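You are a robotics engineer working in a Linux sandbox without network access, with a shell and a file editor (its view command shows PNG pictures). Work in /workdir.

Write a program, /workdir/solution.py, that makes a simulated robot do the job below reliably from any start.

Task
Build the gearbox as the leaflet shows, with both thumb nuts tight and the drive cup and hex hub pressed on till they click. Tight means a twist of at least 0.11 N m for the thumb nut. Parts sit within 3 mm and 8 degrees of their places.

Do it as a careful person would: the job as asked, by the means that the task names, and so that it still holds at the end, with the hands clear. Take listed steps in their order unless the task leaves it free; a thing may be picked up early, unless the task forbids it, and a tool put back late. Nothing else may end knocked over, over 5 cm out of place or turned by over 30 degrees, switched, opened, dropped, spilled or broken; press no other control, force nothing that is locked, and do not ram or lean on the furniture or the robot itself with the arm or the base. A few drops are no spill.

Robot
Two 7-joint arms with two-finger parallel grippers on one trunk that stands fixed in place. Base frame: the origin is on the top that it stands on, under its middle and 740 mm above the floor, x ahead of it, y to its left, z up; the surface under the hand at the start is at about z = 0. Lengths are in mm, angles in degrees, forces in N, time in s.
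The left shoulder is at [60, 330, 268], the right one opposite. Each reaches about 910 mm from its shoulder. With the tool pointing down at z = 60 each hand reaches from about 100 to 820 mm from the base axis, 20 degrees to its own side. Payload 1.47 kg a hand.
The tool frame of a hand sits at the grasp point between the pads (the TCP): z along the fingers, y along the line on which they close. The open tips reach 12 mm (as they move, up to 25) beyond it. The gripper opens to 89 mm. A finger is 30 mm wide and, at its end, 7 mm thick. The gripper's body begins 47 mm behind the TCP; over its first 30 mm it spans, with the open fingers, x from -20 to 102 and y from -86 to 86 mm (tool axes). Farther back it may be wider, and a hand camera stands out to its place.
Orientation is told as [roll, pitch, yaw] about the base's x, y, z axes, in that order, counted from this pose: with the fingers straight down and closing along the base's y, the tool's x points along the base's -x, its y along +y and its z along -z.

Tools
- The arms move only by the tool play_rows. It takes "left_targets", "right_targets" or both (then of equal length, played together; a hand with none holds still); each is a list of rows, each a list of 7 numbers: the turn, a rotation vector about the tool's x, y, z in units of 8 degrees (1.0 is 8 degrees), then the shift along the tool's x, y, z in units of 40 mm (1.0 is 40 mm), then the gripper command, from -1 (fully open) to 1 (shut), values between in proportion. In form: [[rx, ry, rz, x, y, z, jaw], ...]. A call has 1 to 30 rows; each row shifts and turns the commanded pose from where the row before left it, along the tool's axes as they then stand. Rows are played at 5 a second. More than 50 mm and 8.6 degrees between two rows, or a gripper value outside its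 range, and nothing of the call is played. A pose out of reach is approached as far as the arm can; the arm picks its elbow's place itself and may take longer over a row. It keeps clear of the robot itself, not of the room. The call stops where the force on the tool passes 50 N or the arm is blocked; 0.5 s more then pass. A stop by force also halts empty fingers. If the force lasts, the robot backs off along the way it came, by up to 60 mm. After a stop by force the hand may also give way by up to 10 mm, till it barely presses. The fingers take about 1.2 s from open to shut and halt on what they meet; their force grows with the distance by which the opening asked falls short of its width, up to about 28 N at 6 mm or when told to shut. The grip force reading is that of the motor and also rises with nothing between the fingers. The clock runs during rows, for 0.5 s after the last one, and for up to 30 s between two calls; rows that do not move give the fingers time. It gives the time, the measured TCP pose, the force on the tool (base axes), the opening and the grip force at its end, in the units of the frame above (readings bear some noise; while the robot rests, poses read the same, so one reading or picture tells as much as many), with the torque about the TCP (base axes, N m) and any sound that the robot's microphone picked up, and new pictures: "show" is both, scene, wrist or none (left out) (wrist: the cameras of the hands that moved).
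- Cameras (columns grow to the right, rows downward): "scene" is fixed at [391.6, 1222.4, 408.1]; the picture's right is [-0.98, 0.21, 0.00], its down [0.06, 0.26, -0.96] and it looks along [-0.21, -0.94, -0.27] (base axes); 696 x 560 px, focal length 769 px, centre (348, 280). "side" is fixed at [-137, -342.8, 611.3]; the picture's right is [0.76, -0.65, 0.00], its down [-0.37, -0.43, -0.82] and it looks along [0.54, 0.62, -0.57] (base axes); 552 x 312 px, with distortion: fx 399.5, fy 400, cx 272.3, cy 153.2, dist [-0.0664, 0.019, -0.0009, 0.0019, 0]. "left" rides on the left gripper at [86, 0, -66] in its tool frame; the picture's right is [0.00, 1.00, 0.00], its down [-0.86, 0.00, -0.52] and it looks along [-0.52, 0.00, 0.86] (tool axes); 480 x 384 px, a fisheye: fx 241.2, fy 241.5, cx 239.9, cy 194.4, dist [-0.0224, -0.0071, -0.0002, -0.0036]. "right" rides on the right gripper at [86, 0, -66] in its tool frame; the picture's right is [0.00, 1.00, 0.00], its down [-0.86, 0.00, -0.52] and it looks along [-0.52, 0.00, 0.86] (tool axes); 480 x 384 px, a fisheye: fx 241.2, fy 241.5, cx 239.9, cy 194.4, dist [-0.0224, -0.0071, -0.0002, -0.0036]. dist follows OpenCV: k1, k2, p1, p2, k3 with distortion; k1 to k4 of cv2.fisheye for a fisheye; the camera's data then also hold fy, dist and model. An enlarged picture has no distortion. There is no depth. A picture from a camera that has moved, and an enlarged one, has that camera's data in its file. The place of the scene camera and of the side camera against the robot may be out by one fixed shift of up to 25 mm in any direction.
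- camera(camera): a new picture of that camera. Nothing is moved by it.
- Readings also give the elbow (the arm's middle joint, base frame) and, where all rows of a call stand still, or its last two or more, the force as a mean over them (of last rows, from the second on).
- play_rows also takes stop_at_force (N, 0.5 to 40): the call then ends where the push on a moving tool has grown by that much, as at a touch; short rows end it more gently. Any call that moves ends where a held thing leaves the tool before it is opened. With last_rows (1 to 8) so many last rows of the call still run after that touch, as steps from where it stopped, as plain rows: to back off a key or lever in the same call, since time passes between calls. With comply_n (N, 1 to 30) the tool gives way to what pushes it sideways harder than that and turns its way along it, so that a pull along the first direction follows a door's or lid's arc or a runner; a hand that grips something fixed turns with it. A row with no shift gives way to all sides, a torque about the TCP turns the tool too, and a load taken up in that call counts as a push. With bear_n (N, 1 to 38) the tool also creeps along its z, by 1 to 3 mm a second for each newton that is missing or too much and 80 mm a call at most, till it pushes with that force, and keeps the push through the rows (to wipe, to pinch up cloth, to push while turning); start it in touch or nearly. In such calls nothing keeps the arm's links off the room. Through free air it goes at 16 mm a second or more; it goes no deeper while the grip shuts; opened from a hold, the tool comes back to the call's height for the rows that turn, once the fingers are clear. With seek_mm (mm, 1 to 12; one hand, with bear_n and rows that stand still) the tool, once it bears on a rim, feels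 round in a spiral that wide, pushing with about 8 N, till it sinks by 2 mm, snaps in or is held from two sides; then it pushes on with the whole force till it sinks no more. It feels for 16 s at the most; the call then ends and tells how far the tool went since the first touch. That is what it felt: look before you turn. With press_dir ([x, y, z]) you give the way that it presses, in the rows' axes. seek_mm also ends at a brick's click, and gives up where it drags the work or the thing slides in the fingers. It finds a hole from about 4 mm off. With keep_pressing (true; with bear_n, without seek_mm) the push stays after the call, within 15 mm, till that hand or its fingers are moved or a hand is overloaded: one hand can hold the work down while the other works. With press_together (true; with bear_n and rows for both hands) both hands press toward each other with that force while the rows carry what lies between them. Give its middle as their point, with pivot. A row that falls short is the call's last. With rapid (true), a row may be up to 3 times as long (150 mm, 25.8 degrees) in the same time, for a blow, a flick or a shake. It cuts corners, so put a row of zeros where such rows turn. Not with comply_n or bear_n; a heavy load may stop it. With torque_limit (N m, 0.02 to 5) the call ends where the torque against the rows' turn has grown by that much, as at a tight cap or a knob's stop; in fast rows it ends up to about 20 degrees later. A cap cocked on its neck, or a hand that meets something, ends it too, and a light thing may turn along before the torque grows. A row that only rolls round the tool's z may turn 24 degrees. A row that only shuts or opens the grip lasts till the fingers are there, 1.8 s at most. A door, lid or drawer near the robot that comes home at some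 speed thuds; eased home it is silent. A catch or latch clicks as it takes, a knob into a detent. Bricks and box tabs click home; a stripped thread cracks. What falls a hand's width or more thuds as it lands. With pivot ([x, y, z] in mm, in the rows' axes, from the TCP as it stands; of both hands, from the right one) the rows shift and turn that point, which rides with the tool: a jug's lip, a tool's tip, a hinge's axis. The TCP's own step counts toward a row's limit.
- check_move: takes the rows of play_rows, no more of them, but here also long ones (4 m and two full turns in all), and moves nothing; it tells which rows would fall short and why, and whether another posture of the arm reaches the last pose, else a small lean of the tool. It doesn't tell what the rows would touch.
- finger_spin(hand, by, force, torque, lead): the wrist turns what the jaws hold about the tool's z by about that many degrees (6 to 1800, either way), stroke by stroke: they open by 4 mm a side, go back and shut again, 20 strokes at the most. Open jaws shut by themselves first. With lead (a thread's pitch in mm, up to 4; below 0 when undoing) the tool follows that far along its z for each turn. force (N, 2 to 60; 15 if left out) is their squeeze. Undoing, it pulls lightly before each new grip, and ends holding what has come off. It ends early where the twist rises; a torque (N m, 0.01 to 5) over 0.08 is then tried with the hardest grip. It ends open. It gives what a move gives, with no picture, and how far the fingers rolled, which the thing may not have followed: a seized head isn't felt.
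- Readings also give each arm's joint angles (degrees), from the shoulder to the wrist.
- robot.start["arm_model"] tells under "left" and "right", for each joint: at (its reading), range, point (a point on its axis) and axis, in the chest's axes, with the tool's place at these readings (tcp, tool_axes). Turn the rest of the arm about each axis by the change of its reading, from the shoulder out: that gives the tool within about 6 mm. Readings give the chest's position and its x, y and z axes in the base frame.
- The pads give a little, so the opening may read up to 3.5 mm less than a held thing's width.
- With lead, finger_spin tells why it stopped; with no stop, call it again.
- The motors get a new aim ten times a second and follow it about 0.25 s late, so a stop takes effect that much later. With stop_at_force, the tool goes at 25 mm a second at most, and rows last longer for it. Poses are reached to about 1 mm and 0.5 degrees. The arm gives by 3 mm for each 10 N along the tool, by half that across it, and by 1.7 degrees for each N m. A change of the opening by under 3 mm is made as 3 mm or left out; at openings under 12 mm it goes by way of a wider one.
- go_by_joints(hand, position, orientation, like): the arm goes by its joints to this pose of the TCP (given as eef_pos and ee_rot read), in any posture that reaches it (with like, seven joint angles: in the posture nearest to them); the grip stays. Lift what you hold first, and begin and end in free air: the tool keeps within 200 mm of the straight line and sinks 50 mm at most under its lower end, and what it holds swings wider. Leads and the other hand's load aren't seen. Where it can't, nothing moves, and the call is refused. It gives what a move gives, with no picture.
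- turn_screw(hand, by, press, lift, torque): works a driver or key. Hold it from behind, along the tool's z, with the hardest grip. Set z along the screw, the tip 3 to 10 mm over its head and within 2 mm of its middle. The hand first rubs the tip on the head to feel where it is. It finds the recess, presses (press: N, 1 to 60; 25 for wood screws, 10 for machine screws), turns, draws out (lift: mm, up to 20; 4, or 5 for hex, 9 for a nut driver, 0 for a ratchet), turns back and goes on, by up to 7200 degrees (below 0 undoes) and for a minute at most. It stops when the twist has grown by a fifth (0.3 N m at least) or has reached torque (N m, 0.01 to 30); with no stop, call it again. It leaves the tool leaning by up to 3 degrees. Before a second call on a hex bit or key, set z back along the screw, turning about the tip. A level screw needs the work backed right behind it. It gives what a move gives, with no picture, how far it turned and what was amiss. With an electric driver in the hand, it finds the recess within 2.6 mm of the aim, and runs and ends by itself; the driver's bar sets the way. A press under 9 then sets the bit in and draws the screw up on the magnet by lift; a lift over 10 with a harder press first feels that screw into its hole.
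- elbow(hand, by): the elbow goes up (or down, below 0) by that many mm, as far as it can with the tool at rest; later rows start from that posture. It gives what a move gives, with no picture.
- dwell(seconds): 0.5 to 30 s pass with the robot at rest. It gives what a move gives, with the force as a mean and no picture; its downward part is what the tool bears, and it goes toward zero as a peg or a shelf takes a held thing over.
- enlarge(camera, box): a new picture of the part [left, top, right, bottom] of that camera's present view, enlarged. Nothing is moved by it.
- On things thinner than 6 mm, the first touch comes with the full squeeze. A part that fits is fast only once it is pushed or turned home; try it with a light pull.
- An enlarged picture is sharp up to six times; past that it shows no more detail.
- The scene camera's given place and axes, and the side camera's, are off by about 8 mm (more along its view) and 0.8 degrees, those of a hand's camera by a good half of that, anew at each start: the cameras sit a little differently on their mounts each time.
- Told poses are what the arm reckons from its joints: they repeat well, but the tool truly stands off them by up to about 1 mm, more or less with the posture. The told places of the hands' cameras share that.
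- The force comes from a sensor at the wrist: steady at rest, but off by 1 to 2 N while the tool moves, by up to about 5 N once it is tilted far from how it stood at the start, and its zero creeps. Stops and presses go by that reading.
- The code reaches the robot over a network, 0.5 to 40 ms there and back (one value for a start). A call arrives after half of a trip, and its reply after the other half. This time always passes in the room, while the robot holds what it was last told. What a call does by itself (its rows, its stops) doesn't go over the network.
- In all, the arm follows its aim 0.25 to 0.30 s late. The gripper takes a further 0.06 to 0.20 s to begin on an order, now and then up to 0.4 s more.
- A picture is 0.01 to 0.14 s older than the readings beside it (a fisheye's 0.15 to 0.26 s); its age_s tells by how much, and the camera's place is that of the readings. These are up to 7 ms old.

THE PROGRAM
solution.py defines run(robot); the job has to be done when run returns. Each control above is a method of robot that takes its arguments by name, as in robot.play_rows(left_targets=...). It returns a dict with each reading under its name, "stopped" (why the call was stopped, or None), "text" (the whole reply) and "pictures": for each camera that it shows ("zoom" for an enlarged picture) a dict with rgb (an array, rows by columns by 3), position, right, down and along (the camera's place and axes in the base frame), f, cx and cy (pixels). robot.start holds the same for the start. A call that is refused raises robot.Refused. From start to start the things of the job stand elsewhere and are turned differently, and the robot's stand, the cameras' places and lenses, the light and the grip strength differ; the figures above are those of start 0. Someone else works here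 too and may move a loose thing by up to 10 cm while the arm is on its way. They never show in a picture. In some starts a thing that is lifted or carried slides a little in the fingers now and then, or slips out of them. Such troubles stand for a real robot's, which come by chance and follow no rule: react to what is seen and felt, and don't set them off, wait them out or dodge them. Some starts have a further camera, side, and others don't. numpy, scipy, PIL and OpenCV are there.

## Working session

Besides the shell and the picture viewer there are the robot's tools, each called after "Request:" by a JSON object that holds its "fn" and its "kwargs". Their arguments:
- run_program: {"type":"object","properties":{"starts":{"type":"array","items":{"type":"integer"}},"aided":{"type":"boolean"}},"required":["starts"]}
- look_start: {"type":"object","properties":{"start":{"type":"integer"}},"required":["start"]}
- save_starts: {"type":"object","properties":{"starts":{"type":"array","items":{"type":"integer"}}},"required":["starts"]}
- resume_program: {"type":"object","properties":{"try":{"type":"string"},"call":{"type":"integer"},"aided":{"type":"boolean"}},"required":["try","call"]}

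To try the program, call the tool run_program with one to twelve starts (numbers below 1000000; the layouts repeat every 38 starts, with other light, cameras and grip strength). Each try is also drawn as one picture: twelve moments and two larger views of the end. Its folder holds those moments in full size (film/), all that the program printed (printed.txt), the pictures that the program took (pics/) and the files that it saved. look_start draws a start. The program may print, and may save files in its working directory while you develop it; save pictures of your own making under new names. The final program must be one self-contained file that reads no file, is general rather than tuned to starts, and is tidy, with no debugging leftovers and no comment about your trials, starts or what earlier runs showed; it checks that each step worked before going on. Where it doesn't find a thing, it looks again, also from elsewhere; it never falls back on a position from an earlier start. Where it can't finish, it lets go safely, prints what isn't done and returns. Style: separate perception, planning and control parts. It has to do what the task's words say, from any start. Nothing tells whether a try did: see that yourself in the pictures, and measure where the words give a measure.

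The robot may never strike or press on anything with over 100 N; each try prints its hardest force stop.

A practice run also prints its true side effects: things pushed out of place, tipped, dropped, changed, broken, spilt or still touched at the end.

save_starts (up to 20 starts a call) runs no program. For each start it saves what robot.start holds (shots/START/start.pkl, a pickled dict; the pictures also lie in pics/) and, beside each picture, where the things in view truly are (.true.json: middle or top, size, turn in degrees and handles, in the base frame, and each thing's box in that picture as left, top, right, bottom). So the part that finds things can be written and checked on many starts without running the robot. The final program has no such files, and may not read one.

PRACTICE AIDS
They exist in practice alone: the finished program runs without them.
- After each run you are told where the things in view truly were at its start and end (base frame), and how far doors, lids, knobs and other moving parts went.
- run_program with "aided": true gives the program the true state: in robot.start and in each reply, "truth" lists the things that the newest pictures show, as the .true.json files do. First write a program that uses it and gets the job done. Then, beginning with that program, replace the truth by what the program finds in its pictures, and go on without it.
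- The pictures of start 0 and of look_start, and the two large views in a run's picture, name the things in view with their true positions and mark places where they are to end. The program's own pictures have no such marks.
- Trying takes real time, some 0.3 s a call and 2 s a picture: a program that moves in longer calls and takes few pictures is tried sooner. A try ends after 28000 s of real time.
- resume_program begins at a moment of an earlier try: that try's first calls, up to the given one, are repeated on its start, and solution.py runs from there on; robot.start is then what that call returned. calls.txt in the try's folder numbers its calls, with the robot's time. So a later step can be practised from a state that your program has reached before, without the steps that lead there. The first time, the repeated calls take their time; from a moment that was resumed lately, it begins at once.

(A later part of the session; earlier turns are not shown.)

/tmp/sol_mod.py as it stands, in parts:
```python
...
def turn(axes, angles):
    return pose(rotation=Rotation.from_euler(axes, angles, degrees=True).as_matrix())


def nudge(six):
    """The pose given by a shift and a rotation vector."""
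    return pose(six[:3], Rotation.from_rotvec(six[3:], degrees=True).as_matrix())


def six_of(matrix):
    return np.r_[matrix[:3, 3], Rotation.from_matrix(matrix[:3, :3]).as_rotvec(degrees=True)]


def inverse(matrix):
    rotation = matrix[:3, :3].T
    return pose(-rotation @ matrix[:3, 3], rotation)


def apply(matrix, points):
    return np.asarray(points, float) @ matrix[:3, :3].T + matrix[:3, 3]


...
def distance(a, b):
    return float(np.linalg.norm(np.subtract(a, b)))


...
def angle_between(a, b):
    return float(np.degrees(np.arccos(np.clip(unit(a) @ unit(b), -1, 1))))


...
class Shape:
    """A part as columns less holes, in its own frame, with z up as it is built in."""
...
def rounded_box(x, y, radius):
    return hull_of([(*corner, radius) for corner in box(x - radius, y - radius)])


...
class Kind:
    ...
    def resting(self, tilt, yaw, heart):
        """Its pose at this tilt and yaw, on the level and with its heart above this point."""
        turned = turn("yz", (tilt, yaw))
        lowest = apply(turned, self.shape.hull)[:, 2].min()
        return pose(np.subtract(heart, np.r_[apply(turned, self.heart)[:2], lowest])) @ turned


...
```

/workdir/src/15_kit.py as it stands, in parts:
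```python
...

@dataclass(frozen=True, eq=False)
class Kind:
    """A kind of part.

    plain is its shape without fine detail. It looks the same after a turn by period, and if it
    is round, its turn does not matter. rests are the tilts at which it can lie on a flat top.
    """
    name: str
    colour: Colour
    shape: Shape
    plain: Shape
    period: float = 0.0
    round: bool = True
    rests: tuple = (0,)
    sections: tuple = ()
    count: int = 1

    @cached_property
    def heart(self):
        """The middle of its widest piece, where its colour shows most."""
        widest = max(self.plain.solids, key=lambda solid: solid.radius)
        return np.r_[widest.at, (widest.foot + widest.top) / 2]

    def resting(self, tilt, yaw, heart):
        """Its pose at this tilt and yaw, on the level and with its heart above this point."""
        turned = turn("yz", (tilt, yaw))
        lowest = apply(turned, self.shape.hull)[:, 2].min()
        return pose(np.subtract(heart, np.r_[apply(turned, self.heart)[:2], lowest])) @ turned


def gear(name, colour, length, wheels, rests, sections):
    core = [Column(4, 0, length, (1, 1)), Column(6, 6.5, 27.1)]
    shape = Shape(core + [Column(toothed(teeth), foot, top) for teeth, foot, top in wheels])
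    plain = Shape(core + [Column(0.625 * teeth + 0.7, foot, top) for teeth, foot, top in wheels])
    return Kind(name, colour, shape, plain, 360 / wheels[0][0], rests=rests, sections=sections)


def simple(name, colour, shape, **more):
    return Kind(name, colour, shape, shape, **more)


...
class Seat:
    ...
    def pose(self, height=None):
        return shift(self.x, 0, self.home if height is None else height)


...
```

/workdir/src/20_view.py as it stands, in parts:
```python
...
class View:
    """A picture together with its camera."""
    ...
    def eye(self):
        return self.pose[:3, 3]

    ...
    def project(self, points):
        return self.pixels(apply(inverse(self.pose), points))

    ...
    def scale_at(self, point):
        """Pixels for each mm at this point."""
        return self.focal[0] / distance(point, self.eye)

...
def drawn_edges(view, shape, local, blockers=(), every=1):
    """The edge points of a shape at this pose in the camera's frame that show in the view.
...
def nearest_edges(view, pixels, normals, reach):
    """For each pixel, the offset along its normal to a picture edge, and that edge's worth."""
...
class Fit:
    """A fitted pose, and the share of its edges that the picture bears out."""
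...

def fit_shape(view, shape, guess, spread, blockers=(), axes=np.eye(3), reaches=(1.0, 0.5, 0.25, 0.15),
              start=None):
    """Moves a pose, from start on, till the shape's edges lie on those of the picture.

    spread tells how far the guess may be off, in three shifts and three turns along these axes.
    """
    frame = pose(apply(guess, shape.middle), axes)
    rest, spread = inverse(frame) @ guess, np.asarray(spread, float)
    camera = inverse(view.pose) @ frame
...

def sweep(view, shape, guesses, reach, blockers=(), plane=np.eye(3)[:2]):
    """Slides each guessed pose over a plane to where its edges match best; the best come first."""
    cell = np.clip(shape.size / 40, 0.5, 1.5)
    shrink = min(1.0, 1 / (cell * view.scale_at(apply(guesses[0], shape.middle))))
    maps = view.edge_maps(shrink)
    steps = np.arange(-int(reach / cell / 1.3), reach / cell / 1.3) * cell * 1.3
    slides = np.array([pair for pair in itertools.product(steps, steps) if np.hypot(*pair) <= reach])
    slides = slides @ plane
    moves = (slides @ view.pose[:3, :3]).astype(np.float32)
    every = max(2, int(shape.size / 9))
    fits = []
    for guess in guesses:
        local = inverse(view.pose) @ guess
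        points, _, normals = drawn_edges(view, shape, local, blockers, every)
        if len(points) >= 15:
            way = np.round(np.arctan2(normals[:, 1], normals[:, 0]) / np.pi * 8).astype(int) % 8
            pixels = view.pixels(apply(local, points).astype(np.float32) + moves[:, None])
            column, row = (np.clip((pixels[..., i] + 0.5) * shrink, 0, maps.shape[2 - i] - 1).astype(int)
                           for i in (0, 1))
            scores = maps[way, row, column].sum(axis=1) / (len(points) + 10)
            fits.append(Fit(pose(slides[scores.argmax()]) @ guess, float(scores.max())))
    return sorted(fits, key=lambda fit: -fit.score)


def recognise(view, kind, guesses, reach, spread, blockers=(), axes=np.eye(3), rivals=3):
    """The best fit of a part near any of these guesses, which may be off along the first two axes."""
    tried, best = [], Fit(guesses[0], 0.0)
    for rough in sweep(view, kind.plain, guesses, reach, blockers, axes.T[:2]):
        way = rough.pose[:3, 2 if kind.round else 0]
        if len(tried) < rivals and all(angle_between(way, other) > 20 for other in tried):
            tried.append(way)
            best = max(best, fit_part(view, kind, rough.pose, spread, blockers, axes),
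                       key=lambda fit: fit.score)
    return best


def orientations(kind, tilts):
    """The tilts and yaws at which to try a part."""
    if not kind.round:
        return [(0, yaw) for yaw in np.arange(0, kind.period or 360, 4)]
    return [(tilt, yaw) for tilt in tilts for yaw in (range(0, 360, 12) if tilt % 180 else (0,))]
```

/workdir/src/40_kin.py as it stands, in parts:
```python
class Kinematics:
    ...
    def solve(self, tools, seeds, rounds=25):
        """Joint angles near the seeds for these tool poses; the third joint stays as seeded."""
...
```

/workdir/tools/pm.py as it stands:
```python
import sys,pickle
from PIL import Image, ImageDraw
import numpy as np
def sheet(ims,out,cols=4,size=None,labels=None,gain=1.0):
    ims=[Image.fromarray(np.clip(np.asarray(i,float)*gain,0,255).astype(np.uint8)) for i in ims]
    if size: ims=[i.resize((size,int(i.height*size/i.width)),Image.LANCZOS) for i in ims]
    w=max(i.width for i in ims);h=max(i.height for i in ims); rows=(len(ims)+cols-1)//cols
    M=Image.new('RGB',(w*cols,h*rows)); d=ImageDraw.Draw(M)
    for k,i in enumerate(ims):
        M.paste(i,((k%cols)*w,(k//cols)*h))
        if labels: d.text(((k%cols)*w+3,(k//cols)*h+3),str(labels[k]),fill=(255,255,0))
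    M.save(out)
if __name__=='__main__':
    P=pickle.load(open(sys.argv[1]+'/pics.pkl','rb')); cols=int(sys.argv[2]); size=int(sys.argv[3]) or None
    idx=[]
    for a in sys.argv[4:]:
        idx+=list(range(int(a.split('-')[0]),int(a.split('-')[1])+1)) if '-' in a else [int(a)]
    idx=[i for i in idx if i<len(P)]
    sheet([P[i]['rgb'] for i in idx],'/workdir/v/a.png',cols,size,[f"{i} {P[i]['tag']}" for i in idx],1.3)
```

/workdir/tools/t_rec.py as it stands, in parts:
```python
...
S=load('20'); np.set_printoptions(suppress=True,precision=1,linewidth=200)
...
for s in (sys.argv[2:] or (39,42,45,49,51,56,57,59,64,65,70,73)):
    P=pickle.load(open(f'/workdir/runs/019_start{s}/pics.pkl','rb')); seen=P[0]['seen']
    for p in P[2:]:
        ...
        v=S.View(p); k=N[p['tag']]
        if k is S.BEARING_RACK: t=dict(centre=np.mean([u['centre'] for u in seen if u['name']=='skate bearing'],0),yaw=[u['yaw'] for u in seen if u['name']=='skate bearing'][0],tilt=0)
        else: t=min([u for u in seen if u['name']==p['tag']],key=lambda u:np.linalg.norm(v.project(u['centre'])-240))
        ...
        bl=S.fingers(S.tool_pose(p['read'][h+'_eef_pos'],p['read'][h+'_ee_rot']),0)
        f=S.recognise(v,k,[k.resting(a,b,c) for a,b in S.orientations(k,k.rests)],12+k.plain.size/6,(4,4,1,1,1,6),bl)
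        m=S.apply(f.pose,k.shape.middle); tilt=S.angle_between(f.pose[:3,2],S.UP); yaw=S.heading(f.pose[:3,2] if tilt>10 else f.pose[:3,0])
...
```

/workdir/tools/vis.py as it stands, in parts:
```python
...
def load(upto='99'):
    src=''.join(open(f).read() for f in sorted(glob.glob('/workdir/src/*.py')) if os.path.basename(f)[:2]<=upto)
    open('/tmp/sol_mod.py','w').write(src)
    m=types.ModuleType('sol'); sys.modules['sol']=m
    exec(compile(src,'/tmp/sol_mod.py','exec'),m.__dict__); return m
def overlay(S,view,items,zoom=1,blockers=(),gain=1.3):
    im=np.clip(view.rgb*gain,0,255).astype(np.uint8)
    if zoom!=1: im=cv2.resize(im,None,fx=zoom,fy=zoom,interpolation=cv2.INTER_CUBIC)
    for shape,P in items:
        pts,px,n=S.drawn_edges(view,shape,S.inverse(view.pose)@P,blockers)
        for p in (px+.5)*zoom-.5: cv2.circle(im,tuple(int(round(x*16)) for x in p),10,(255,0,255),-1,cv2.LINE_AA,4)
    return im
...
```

View /workdir/v/a.png

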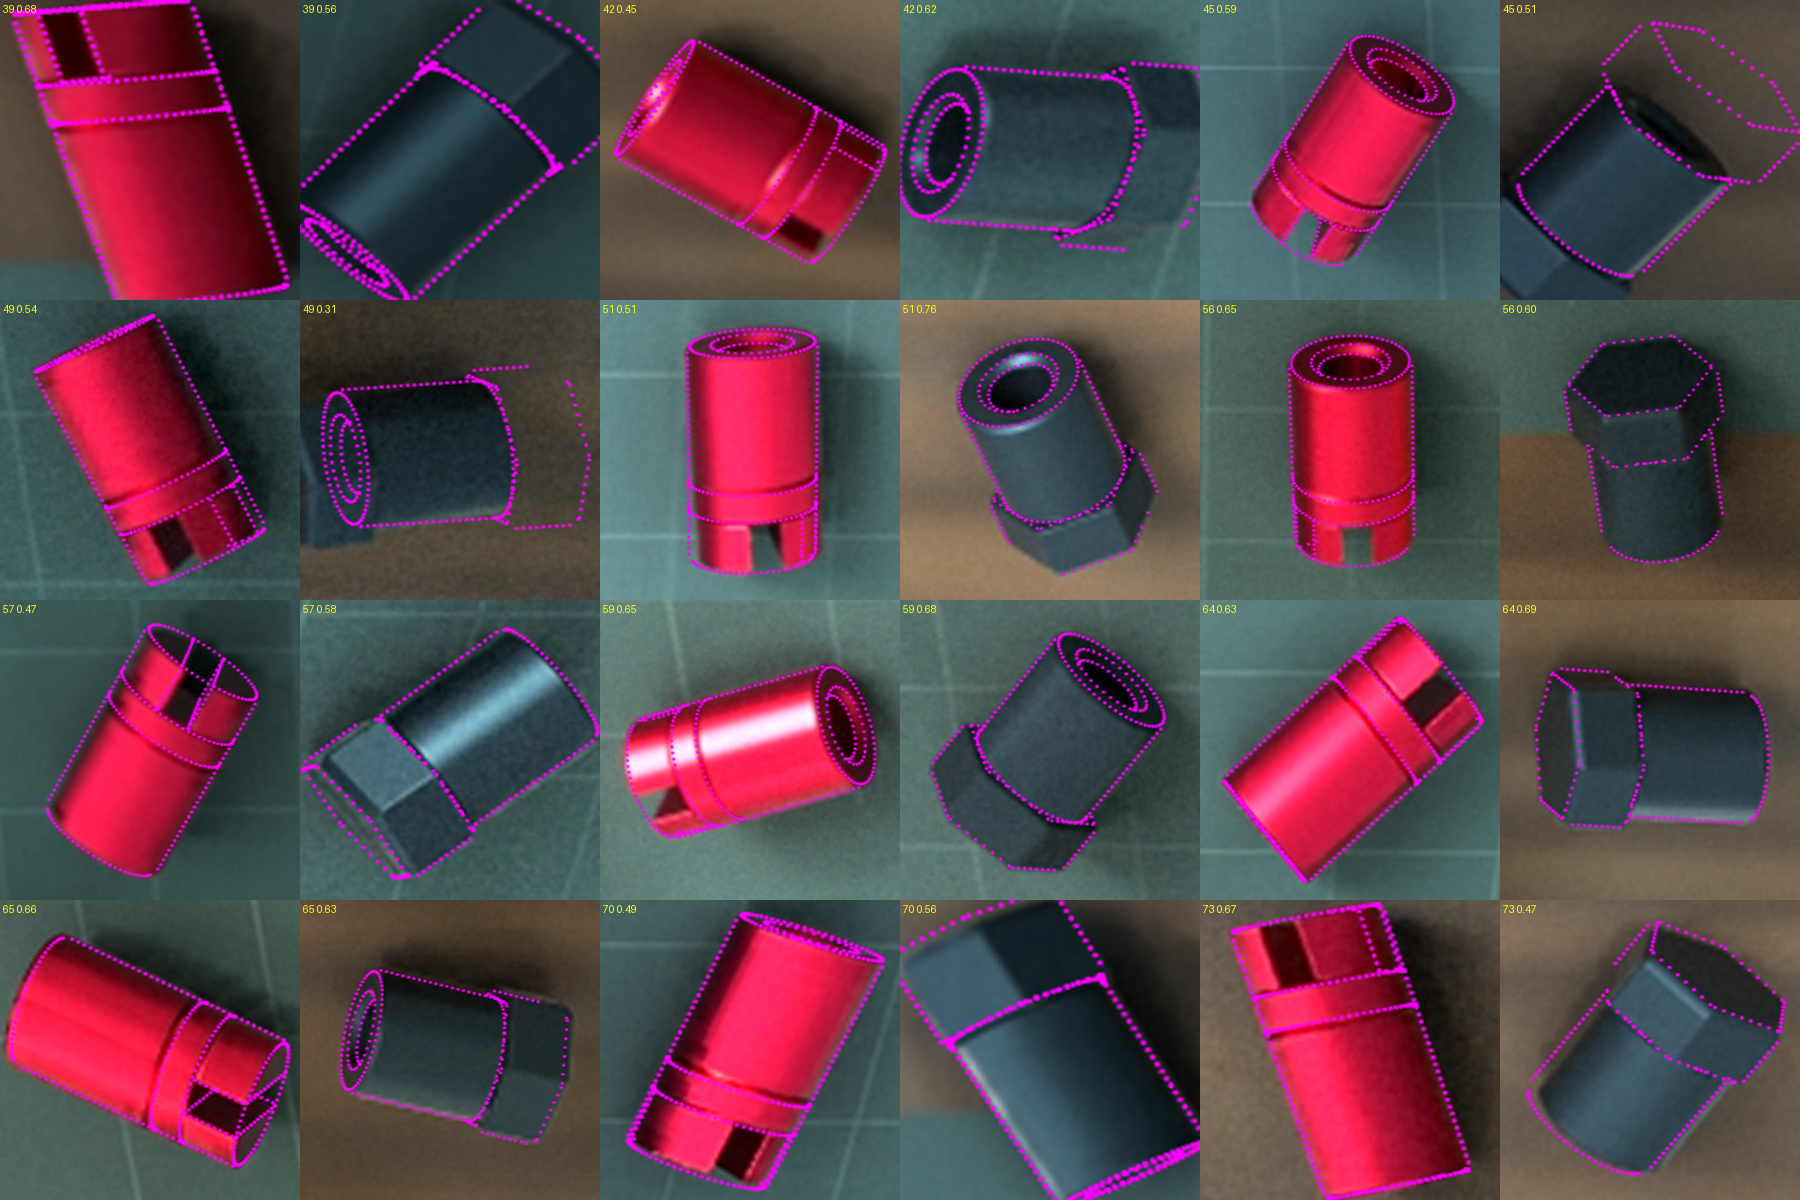

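```bash
cd /workdir; python - <<'E'
s=open('/workdir/src/15_kit.py').read()
a=s.index('        """The middle of its widest piece'); b=s.index('    def resting')
s=s[:a]+'''        """The middle of its wide pieces, where its colour shows most."""
        solids = self.plain.solids
        return np.average([(*solid.at, (solid.foot + solid.top) / 2) for solid in solids], axis=0,
                          weights=[solid.radius ** 4 * (solid.top - solid.foot) for solid in solids])

'''+s[b:]
open('/workdir/src/15_kit.py','w').write(s)
s=open('/workdir/src/20_view.py').read()
s=s.replace('''        """Pixels for each mm at this point."""
        return self.focal[0] / distance(point, self.eye)''','''        """Pixels for each mm at this point, in an enlarged picture."""
        return self.focal[0] / max(30.0, (point - self.eye) @ self.pose[:3, 2])''')
a=s.index('def fit_shape'); b=s.index('def sweep')
s=s[:a]+'''@dataclass(frozen=True, eq=False)
class Doubt:
    """How far a guess may be off: shifts along three axes and turns about them."""
    shifts: tuple
    turns: tuple
    axes: np.ndarray = field(default_factory=lambda: np.eye(3))

    def information(self, free_axis):
        covariance = np.diag(np.square(self.shifts + self.turns)).astype(float)
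        covariance[3:, 3:] += 30 ** 2 * np.outer(free_axis @ self.axes, free_axis @ self.axes)
        return np.linalg.inv(covariance)


def fit_shape(view, shape, guess, doubt, blockers, reaches, spins=False, start=None):
    """Moves a pose, from start on, till the shape's edges lie on those of the picture."""
    frame = pose(apply(guess, shape.middle), doubt.axes)
    rest, camera = inverse(frame) @ guess, inverse(view.pose) @ frame
    prior = doubt.information(guess[:3, 2] * spins)
    change = np.zeros(6) if start is None else six_of(inverse(frame) @ start @ inverse(rest))
    score = 0.0
    for reach in reaches:
        points, pixels, normals = drawn_edges(view, shape, camera @ nudge(change) @ rest, blockers)
        if len(points) < 25:
            return Fit(guess, 0.0)
        points = apply(rest, points)
        width = max(1.2, reach * view.scale_at(frame[:3, 3]))
        offset, worth = nearest_edges(view, pixels, normals, width)

        def misses(six):
            moved = view.pixels(apply(camera @ nudge(six), points))
            return np.sum((moved - pixels) * normals, axis=1) - offset

        slopes = np.column_stack([(misses(change + 0.01 * e) + offset) / 0.01 for e in np.eye(6)])
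        matched = change
        for _ in range(5):
            now = slopes @ (change - matched) - offset
            weight = worth / (1 + (now / (0.6 * width)) ** 2) ** 2 / (2.5 * width) ** 2
            normal = slopes.T @ (slopes * weight[:, None]) + prior
            change = change - np.linalg.solve(normal, slopes.T @ (weight * now) + prior @ change)
        score = float(np.mean(worth * np.exp(-0.5 * (misses(change) / (0.8 * width)) ** 2)))
    return Fit(frame @ nudge(change) @ rest, score)


def best_of(fits):
    return max(fits, key=lambda fit: fit.score)


def fit_part(view, kind, guess, doubt, blockers):
    """Fits a part whose teeth, flats or slot may stand at any turn."""
    if not (kind.round and kind.period):
        return fit_shape(view, kind.shape, guess, doubt, blockers, (1.3, 0.7, 0.35, 0.2, 0.15))
    rough = fit_shape(view, kind.plain, guess, doubt, blockers, (1.3, 0.8)).pose
    phases = [turn("z", angle) for angle in np.arange(0, kind.period, min(kind.period / 3, 15))]
    best = best_of(fit_shape(view, kind.shape, guess @ phase, doubt, blockers, (0.6, 0.4), True,
                             rough @ phase) for phase in phases).pose
    spun = guess @ turn("z", six_of(inverse(guess) @ best)[5])
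    return fit_shape(view, kind.shape, spun, doubt, blockers, (0.4, 0.25, 0.15), True, best)


'''+s[b:]
a=s.index('def recognise'); b=s.index('def orientations')
s=s[:a]+'''def recognise(view, kind, guesses, reach, doubt, blockers, rivals=3):
    """The best fit of a part within reach of any guess, along the first two axes of the doubt."""
    ways, fits = [], [Fit(guesses[0], 0.0)]
    for rough in sweep(view, kind.plain, guesses, reach, blockers, doubt.axes.T[:2]):
        way = rough.pose[:3, 2 if kind.round else 0]
        if len(ways) < rivals and all(angle_between(way, other) > 20 for other in ways):
            ways.append(way)
            fits.append(fit_part(view, kind, rough.pose, doubt, blockers))
    return best_of(fits)


'''+s[b:]
s=s.replace("def sweep(view, shape, guesses, reach, blockers=(), plane=np.eye(3)[:2]):","def sweep(view, shape, guesses, reach, blockers, plane):")
open('/workdir/src/20_view.py','w').write(s)
s=open('/workdir/tools/t_rec.py').read()
s=s.replace("12+k.plain.size/6,(4,4,1,1,1,6),bl)","20+k.plain.size/6,S.Doubt((4,4,1),(1,1,6)),bl)")
open('/workdir/tools/t_rec.py','w').write(s)
E
python tools/t_rec.py cup,hub,cover,base | cut -c1-90 | sort -k2,3 | awk '{print}' ; python tools/t_rec.py gear | grep -v -e cover -e base | sort -k2,3; python tools/t_rec.py nut,bearings 39 42 45 49 51 56 57 64| sort -k2,3
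```

```text
59 base         0.42 d [ 3.1 -2.1  0.3] tilt 0/0 yaw -136/-136.0 0.6s
65 base         0.45 d [-3.   1.6  0.4] tilt 1/0 yaw 20/20.0 0.7s
64 base         0.52 d [ 4.3  3.4 -0. ] tilt 1/0 yaw 31/31.0 0.7s
45 base         0.57 d [-0.9  2.5 -0.7] tilt 0/0 yaw 104/104.0 0.7s
42 base         0.58 d [ 9.1 -4.1 -0.5] tilt 0/0 yaw 31/31.0 0.7s
56 base         0.58 d [-2.2 -5.   0.3] tilt 0/0 yaw 179/178.0 0.6s
49 base         0.59 d [6.1 8.  0.1] tilt 0/0 yaw -175/-175.0 0.7s
39 base         0.60 d [ 3.1 -0.  -0.3] tilt 0/0 yaw -151/-151.0 0.7s
57 base         0.60 d [ 4.2  5.7 -0.2] tilt 0/0 yaw 76/76.0 0.7s
51 base         0.62 d [2.3 3.5 0.5] tilt 1/0 yaw -80/-80.0 0.7s
70 base         0.64 d [-1.9  3.9  0.1] tilt 1/0 yaw -139/-138.0 0.7s
73 base         0.66 d [-3.4 -2.8  0.6] tilt 1/0 yaw 62/62.0 0.7s
65 cover        0.50 d [3.7 7.4 1.2] tilt 1/0 yaw -151/-150.0 0.9s
73 cover        0.51 d [ 0.8  5.  -0.3] tilt 1/0 yaw 85/85.0 0.9s
59 cover        0.53 d [3.3 1.4 1.2] tilt 0/0 yaw 8/8.0 0.8s
64 cover        0.61 d [6.1 5.5 1.2] tilt 1/0 yaw 169/169.0 0.9s
42 cover        0.64 d [-4.6  2.8  0.2] tilt 1/0 yaw 84/84.0 0.8s
57 cover        0.65 d [ 6.8 -1.5 -0.1] tilt 2/0 yaw -168/-168.0 0.9s
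45 cover        0.67 d [ 0.2 -0.8 -0.4] tilt 1/0 yaw -88/-88.0 0.9s
70 cover        0.69 d [-1.1  3.9  0.8] tilt 1/0 yaw -171/-170.0 0.9s
56 cover        0.70 d [-2.5 -4.1  0.9] tilt 0/0 yaw -11/-12.0 0.9s
39 cover        0.71 d [ 3.2 -2.2 -0.1] tilt 1/0 yaw 6/6.0 0.9s
51 cover        0.71 d [4.6 4.5 1. ] tilt 1/0 yaw 94/94.0 0.9s
49 cover        0.72 d [6.  9.  0.6] tilt 1/0 yaw -50/-50.0 0.9s
39 drive cup    0.68 d [-0.2  2.7  0. ] tilt 90/90 yaw 4/5.0 0.8s
42 drive cup    0.45 d [14.4 -5.8 -0.1] tilt 90/90 yaw -131/-131.0 0.7s
45 drive cup    0.61 d [ 0.8  1.7 -0.3] tilt 90/90 yaw 146/147.0 0.7s
49 drive cup    0.54 d [ 6.1  8.1 -0.2] tilt 90/90 yaw -158/-160.0 0.7s
51 drive cup    0.51 d [ 0.9  2.9 -0.2] tilt 90/90 yaw -176/-173.0 0.7s
56 drive cup    0.69 d [-2.1 -5.6 -0.3] tilt 90/90 yaw -177/-177.0 0.7s
57 drive cup    0.47 d [ 5.9  5.7 -0.2] tilt 90/90 yaw -33/-33.0 0.7s
59 drive cup    0.65 d [ 0.8 -0.4  0. ] tilt 90/90 yaw 107/108.0 0.7s
64 drive cup    0.65 d [ 4.7  0.4 -0.1] tilt 90/90 yaw -47/-46.0 0.8s
65 drive cup    0.65 d [ 1.  4. -0.] tilt 90/90 yaw -117/-117.0 0.8s
70 drive cup    0.48 d [-2.7  5.3 -0.2] tilt 90/90 yaw 167/166.0 0.8s
73 drive cup    0.69 d [-2.6 -2.1 -0.2] tilt 90/90 yaw 10/10.0 0.8s
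39 hex hub      0.59 d [2.3 1.  0.3] tilt 88/88 yaw -38/51.0 0.6s
42 hex hub      0.62 d [-4.3  4.1  0.3] tilt 88/88 yaw -94/-3.0 0.6s
45 hex hub      0.60 d [-0.7  7.9  0.3] tilt 88/88 yaw 152/-120.0 0.5s
49 hex hub      0.59 d [7.5 9.2 0.3] tilt 88/88 yaw 98/-170.0 0.5s
51 hex hub      0.77 d [-0.6  3.8  0.3] tilt 88/88 yaw -154/-64.0 0.6s
56 hex hub      0.60 d [-2.  -6.2  0.3] tilt 88/88 yaw 9/98.0 0.5s
57 hex hub      0.59 d [7.5 0.5 0.3] tilt 88/88 yaw 133/-138.0 0.6s
59 hex hub      0.68 d [ 1.7 -0.4  0.4] tilt 88/88 yaw 137/-133.0 0.5s
64 hex hub      0.69 d [-0.1  1.9  0.4] tilt 88/88 yaw 83/175.0 0.6s
65 hex hub      0.63 d [-6.8 -2.2  0.3] tilt 88/88 yaw -105/-14.0 0.5s
70 hex hub      0.54 d [ 1.1 -4.4  0.3] tilt 88/88 yaw 21/110.0 0.6s
73 hex hub      0.47 d [ 4.8 11.   0.2] tilt 88/88 yaw -23/70.0 0.6s
39 cluster gear 0.37 d [-5.3 -6.9 -4.2] tilt 127/27 yaw -0/-85.0 1.7s
42 cluster gear 0.24 d [ 6.1 -7.6 -4.2] tilt 127/26 yaw 169/-53.0 1.7s
45 cluster gear 0.67 d [-3.2  5.6 -0.2] tilt 0/0 yaw -3/35.0 1.8s
49 cluster gear 0.64 d [ 6.6  8.7 -0.1] tilt 0/0 yaw 5/0.0 1.7s
51 cluster gear 0.64 d [1.  3.  0.3] tilt 0/0 yaw 5/-169.0 1.6s
56 cluster gear 0.56 d [-1.5 -6.6  0. ] tilt 0/0 yaw -0/68.0 1.8s
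57 cluster gear 0.62 d [ 6.2  5.2 -0.1] tilt 0/0 yaw 2/-173.0 1.6s
59 cluster gear 0.33 d [-1.9 -1.3 -5.2] tilt 127/0 yaw 170/-132.0 1.5s
64 cluster gear 0.60 d [0.8 1.4 0.2] tilt 0/0 yaw 1/155.0 1.6s
65 cluster gear 0.47 d [-8.7  4.9  0.2] tilt 0/0 yaw 0/-37.0 1.6s
70 cluster gear 0.60 d [ 2.8 -4.4 -0.2] tilt 0/0 yaw 2/-57.0 1.6s
73 cluster gear 0.48 d [-3.7 -4.9  1.3] tilt 26/27 yaw 157/57.0 1.7s
39 input gear   0.69 d [ 1.9 -0.1 -0.5] tilt 0/0 yaw 12/-123.0 0.5s
42 input gear   0.65 d [-3.3  4.  -0.5] tilt 0/0 yaw 10/-58.0 0.5s
45 input gear   0.68 d [-0.8  4.2 -0.6] tilt 0/0 yaw 14/-98.0 0.5s
49 input gear   0.72 d [ 6.2  8.4 -0.5] tilt 0/0 yaw 14/149.0 0.5s
51 input gear   0.64 d [ 1.9  1.8 -0.4] tilt 0/0 yaw 3/-19.0 0.5s
56 input gear   0.68 d [-0.5 -5.8 -0.4] tilt 0/0 yaw 9/144.0 0.5s
57 input gear   0.23 d [ 8.2  4.7 -0.5] tilt 0/0 yaw 4/138.0 0.3s
59 input gear   0.62 d [ 2.8 -5.2 -0.4] tilt 0/0 yaw 14/104.0 0.4s
64 input gear   0.66 d [ 3.6  0.9 -0.4] tilt 0/0 yaw 6/141.0 0.4s
65 input gear   0.62 d [ 0.2 -2.3 -0.4] tilt 0/0 yaw 9/144.0 0.4s
70 input gear   0.71 d [ 4.8 -2.6 -0.5] tilt 0/0 yaw -1/-47.0 0.4s
73 input gear   0.71 d [-2.9 -4.  -0.4] tilt 0/0 yaw 9/-148.0 0.5s
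39 output gear  0.58 d [-5.   2.9 -0.3] tilt 0/0 yaw 6/-154.0 1.0s
42 output gear  0.60 d [12.7 -2.6 -0.7] tilt 0/0 yaw 3/-137.0 0.8s
45 output gear  0.60 d [ 2.7  3.8 -0.7] tilt 0/0 yaw 2/143.0 0.8s
49 output gear  0.68 d [ 7.   8.5 -0.7] tilt 0/0 yaw 3/-137.0 1.0s
51 output gear  0.68 d [ 2.3  2.9 -0.3] tilt 0/0 yaw 0/-179.0 0.9s
56 output gear  0.71 d [-1.5 -5.6 -0.2] tilt 0/0 yaw -3/177.0 0.9s
57 output gear  0.74 d [ 5.4  3.9 -0.7] tilt 0/0 yaw 1/-140.0 0.9s
59 output gear  0.28 d [ 2.1 -6.8 -0.5] tilt 0/0 yaw 8/13.0 0.9s
64 output gear  0.70 d [ 3.1  0.1 -0.1] tilt 0/0 yaw 6/6.0 0.9s
65 output gear  0.53 d [-4.8 -8.8 -0.4] tilt 0/0 yaw -1/159.0 0.9s
70 output gear  0.61 d [ 5.6 -3.2 -0.7] tilt 0/0 yaw 3/112.0 0.9s
73 output gear  0.69 d [-1.6 -3.8 -0.2] tilt 0/0 yaw 7/-114.0 1.0s
39 bearing rack 0.50 d [  1.3  -1.6 -11.3] tilt 1/0 yaw 96/-85.0 0.4s
42 bearing rack 0.31 d [ -4.5   4.3 -10.7] tilt 0/0 yaw 100/-78.0 0.4s
45 bearing rack 0.34 d [  1.    6.1 -10.5] tilt 0/0 yaw 109/-73.0 0.4s
49 bearing rack 0.32 d [  3.5   9.1 -10.4] tilt 0/0 yaw 64/-114.0 0.4s
51 bearing rack 0.41 d [ -0.8  12.2 -10.3] tilt 0/0 yaw 117/-63.0 0.4s
56 bearing rack 0.40 d [ -5.8  -4.4 -10.4] tilt 0/0 yaw 68/-112.0 0.4s
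57 bearing rack 0.46 d [  7.4   0.8 -10.8] tilt 1/0 yaw 96/-83.0 0.4s
64 bearing rack 0.51 d [  4.1   7.6 -10.2] tilt 1/0 yaw 89/-92.0 0.4s
39 thumb nut    0.48 d [ 1.1 -1.2 -0.5] tilt 0/0 yaw 6/-23.0 0.5s
39 thumb nut    0.49 d [-3.2  3.7 -0.5] tilt 0/0 yaw 4/99.0 0.5s
42 thumb nut    0.32 d [ 9.7 -3.7 -0.5] tilt 0/0 yaw 4/-45.0 0.5s
42 thumb nut    0.36 d [ 9.8 -3.5 -0.5] tilt 0/0 yaw 8/60.0 0.5s
45 thumb nut    0.46 d [ 2.5  2.6 -0.5] tilt 0/0 yaw -3/-4.0 0.6s
45 thumb nut    0.52 d [ 1.4  6.2 -0.5] tilt 0/0 yaw 2/-107.0 0.6s
49 thumb nut    0.43 d [ 7.1  9.5 -0.5] tilt 0/0 yaw 7/58.0 0.6s
49 thumb nut    0.47 d [ 6.6  8.8 -0.5] tilt 0/0 yaw 8/-20.0 0.5s
51 thumb nut    0.48 d [ 1.   1.1 -0.5] tilt 0/0 yaw 10/105.0 0.5s
51 thumb nut    0.50 d [ 0.6  1.9 -0.5] tilt 0/0 yaw 6/149.0 0.5s
56 thumb nut    0.43 d [-0.8 -6.7 -0.5] tilt 0/0 yaw 9/-68.0 0.5s
56 thumb nut    0.44 d [-1.8 -5.4 -0.5] tilt 0/0 yaw -1/61.0 0.5s
57 thumb nut    0.43 d [ 4.6  6.6 -0.5] tilt 0/0 yaw -3/-18.0 0.5s
57 thumb nut    0.43 d [ 4.7  5.1 -0.5] tilt 0/0 yaw 3/133.0 0.5s
64 thumb nut    0.46 d [ 5.1  5.3 -0.5] tilt 0/0 yaw -0/-162.0 0.5s
64 thumb nut    0.48 d [ 3.2  0.4 -0.5] tilt 0/0 yaw 2/-175.0 0.5s
```

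View /workdir/v/a.png

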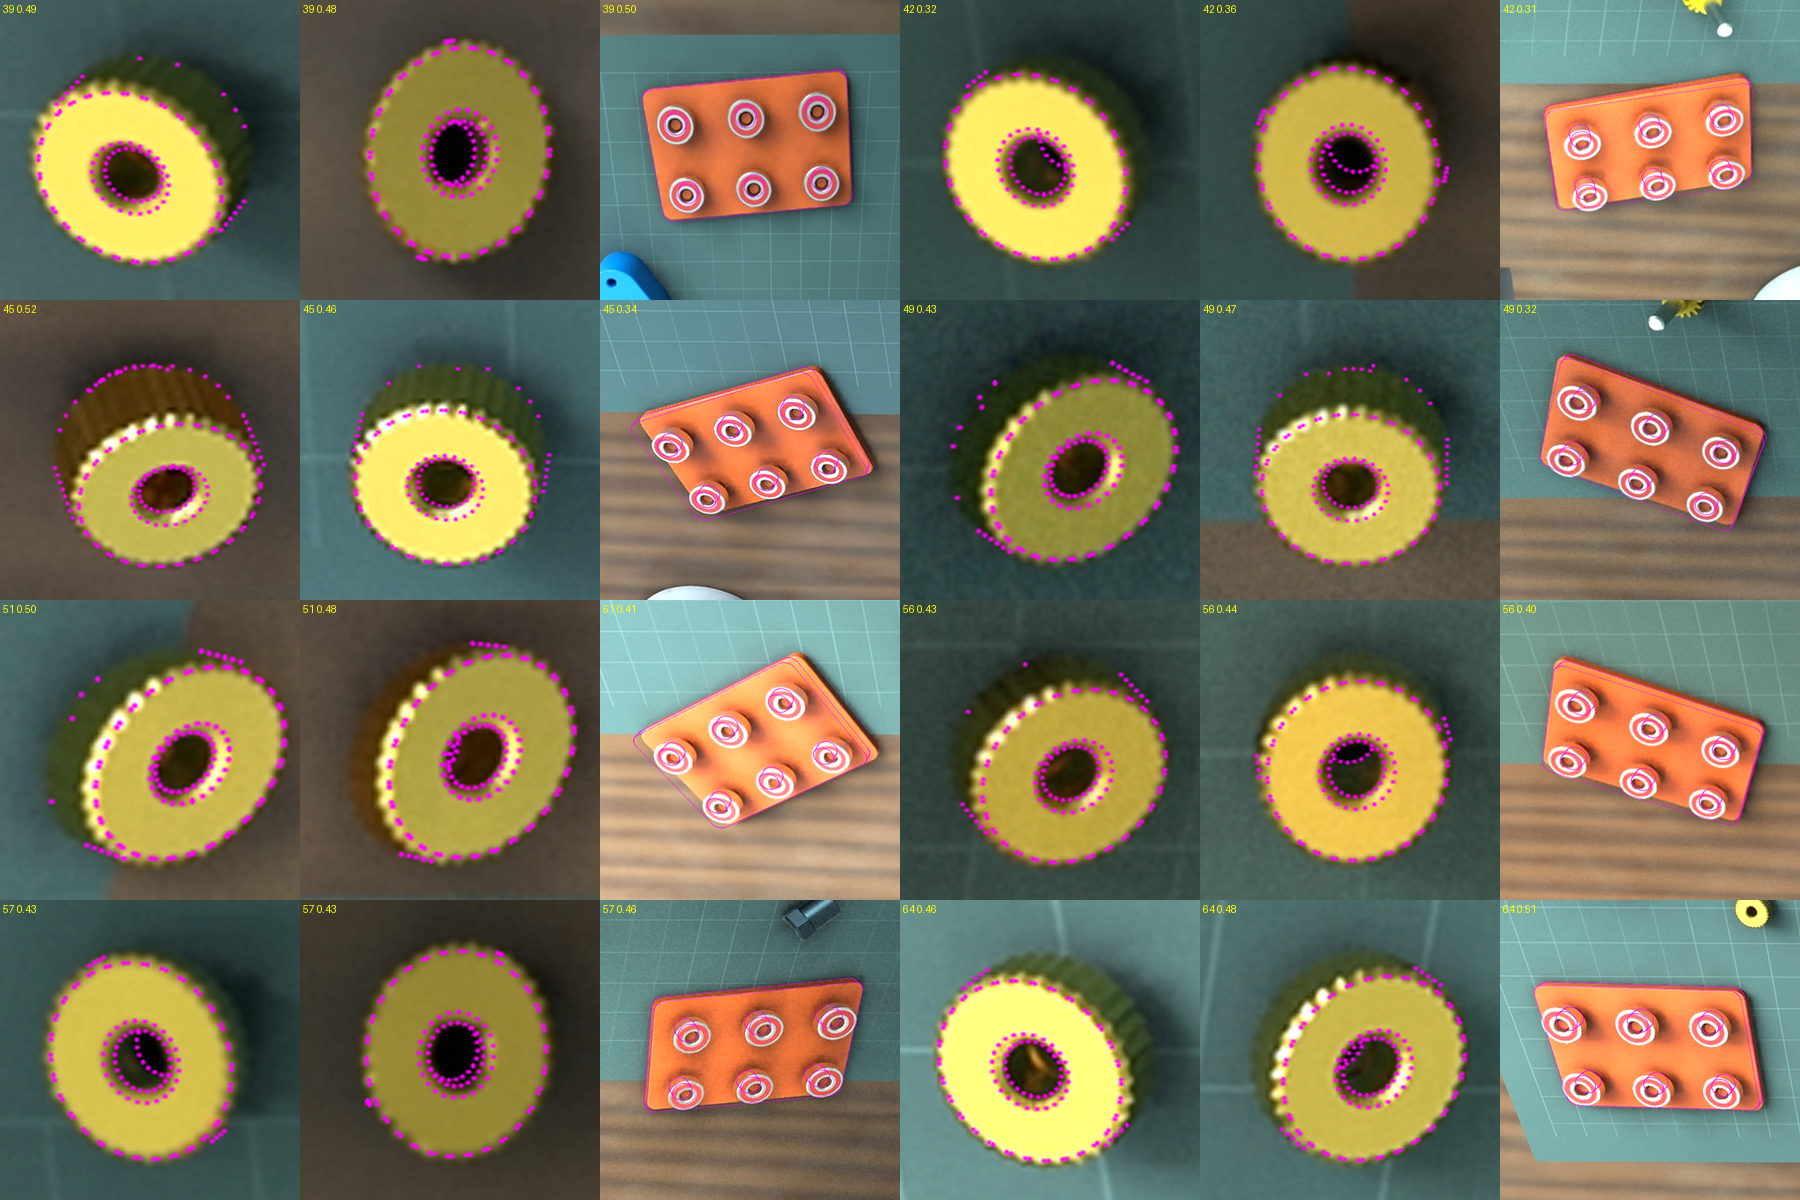

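```bash
cd /workdir; cat > tools/t_dim.py <<'E'
import sys,time; sys.path.insert(0,'/workdir/tools')
from vis import *
S=load('20'); C=S.Column; np.set_printoptions(suppress=True,precision=2,linewidth=200)
def data(tag,k,starts=(39,42,45,49,51,56,57,64,70,73)):
    out=[]
    for s in starts:
        P=pickle.load(open(f'/workdir/runs/019_start{s}/pics.pkl','rb')); seen=P[0]['seen']
        for p in P[2:]:
            if p['tag']!=tag: continue
            v=S.View(p)
            c=np.mean([u['centre'] for u in seen if u['name']=='skate bearing'],0) if tag=='bearings' else min([u for u in seen if u['name']==tag],key=lambda u:np.linalg.norm(v.project(u['centre'])-240))['centre']
            f=S.recognise(v,k,[k.resting(a,b,np.r_[c[:2],0]) for a,b in S.orientations(k,(0,))],25,S.Doubt((4,4,1),(1,1,6)),[])
            out.append([v,f.pose]); break
    return out
def shrunk(p,s):
    p=dict(p); p['rgb']=cv2.resize(p['rgb'],None,fx=s,fy=s,interpolation=cv2.INTER_AREA)
    for k in('f','cx','cy'): p[k]=p[k]*s
    if 'fy' in p: p['fy']*=s
    return p
def tune(make,d,D,steps,doubt=S.Doubt((4,4,3),(1,1,6))):
    def sc(d,keep=False):
        sh=make(d); F=[S.fit_shape(v,sh,P,doubt,[],(.7,.3,.15)) for v,P in D]
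        if keep:
            for x,f in zip(D,F): x[1]=f.pose
            print(np.array([f.score for f in F]))
        return np.mean([f.score for f in F])
    best=sc(d,True)
    for m in steps:
        for k in d:
            for sg in (1,-1):
                while True:
                    e={**d,k:round(d[k]+sg*m,2)}; s=sc(e)
                    if s>best+.002: best,d=s,e
                    else: break
        print(round(best,3),d); best=sc(d,True)
    return d
if sys.argv[1]=='nut':
    mk=lambda d:S.Shape([C(5.3,0,4),C(d['r'],4,13,(d['b0'],d['b1']))],[C(d['h'],0,13,(d['hb'],d['hb']))])
    d=dict(r=8.8,b0=.4,b1=.4,h=2.6,hb=.9); k=S.replace(S.NUT,shape=mk(d),plain=mk(d),period=0)
    D=data('thumb nut',k)
    for r,i in (('010',7),('010',8),('015',2)):
        p=pickle.load(open(f'/workdir/runs/{r}_start9/pics.pkl','rb'))[i]; f=[f for f in p['fits'] if f[0]=='thumb nut'][0]
        v=S.View(p); v.pose=f[2]; s=min(1,4.5/v.scale_at(f[1][:3,3])); v=S.View(shrunk(p,s)); v.pose=f[2]; D.append([v,f[1]])
    d=tune(mk,d,D,(.2,.1)); ims=[]
    for v,P in D:
        o=overlay(S,v,[(mk(d),P)],3); u=(v.project(S.apply(P,[0,0,8]))*3).astype(int); r=int(3*15*v.scale_at(P[:3,3])); ims.append(np.pad(o,((r,r),(r,r),(0,0)))[u[1]:u[1]+2*r,u[0]:u[0]+2*r])
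    sheet(ims[-8:],'/workdir/v/a.png',4,350)
else:
    mk=lambda d:S.Shape([C(S.rounded_box(d['x'],d['y'],d['r']),0,d['t'],(0,.5))])
    d=dict(x=61,y=40,r=6,t=8); k=S.replace(S.BEARING_RACK,shape=mk(d),plain=mk(d)); D=data('bearings',k); d=tune(mk,d,D,(1,.5),S.Doubt((4,4,1),(.5,.5,6)))
    sheet([overlay(S,v,[(mk(d),P)]) for v,P in D][:6],'/workdir/v/b.png',3,480)
E
python tools/t_dim.py nut; python tools/t_dim.py rack
```

```text
[0.71 0.56 0.61 0.67 0.65 0.62 0.67 0.72 0.2  0.71 0.56 0.71 0.66]
0.685 {'r': 8.6, 'b0': 0.2, 'b1': 0.4, 'h': 2.6, 'hb': 0.5}
[0.74 0.92 0.72 0.67 0.73 0.67 0.78 0.78 0.21 0.7  0.63 0.72 0.63]
0.7 {'r': 8.6, 'b0': 0.2, 'b1': 0.4, 'h': 2.8, 'hb': 0.5}
[0.75 0.91 0.74 0.69 0.74 0.7  0.72 0.77 0.21 0.7  0.71 0.79 0.68]
[0.68 0.57 0.66 0.61 0.83 0.5  0.6  0.44 0.66 0.36]
0.605 {'x': 61, 'y': 40, 'r': 7, 't': 8}
[0.74 0.6  0.68 0.62 0.83 0.49 0.62 0.45 0.67 0.37]
0.609 {'x': 61, 'y': 40, 'r': 7.5, 't': 8}
[0.75 0.61 0.69 0.61 0.84 0.48 0.62 0.45 0.67 0.37]
```

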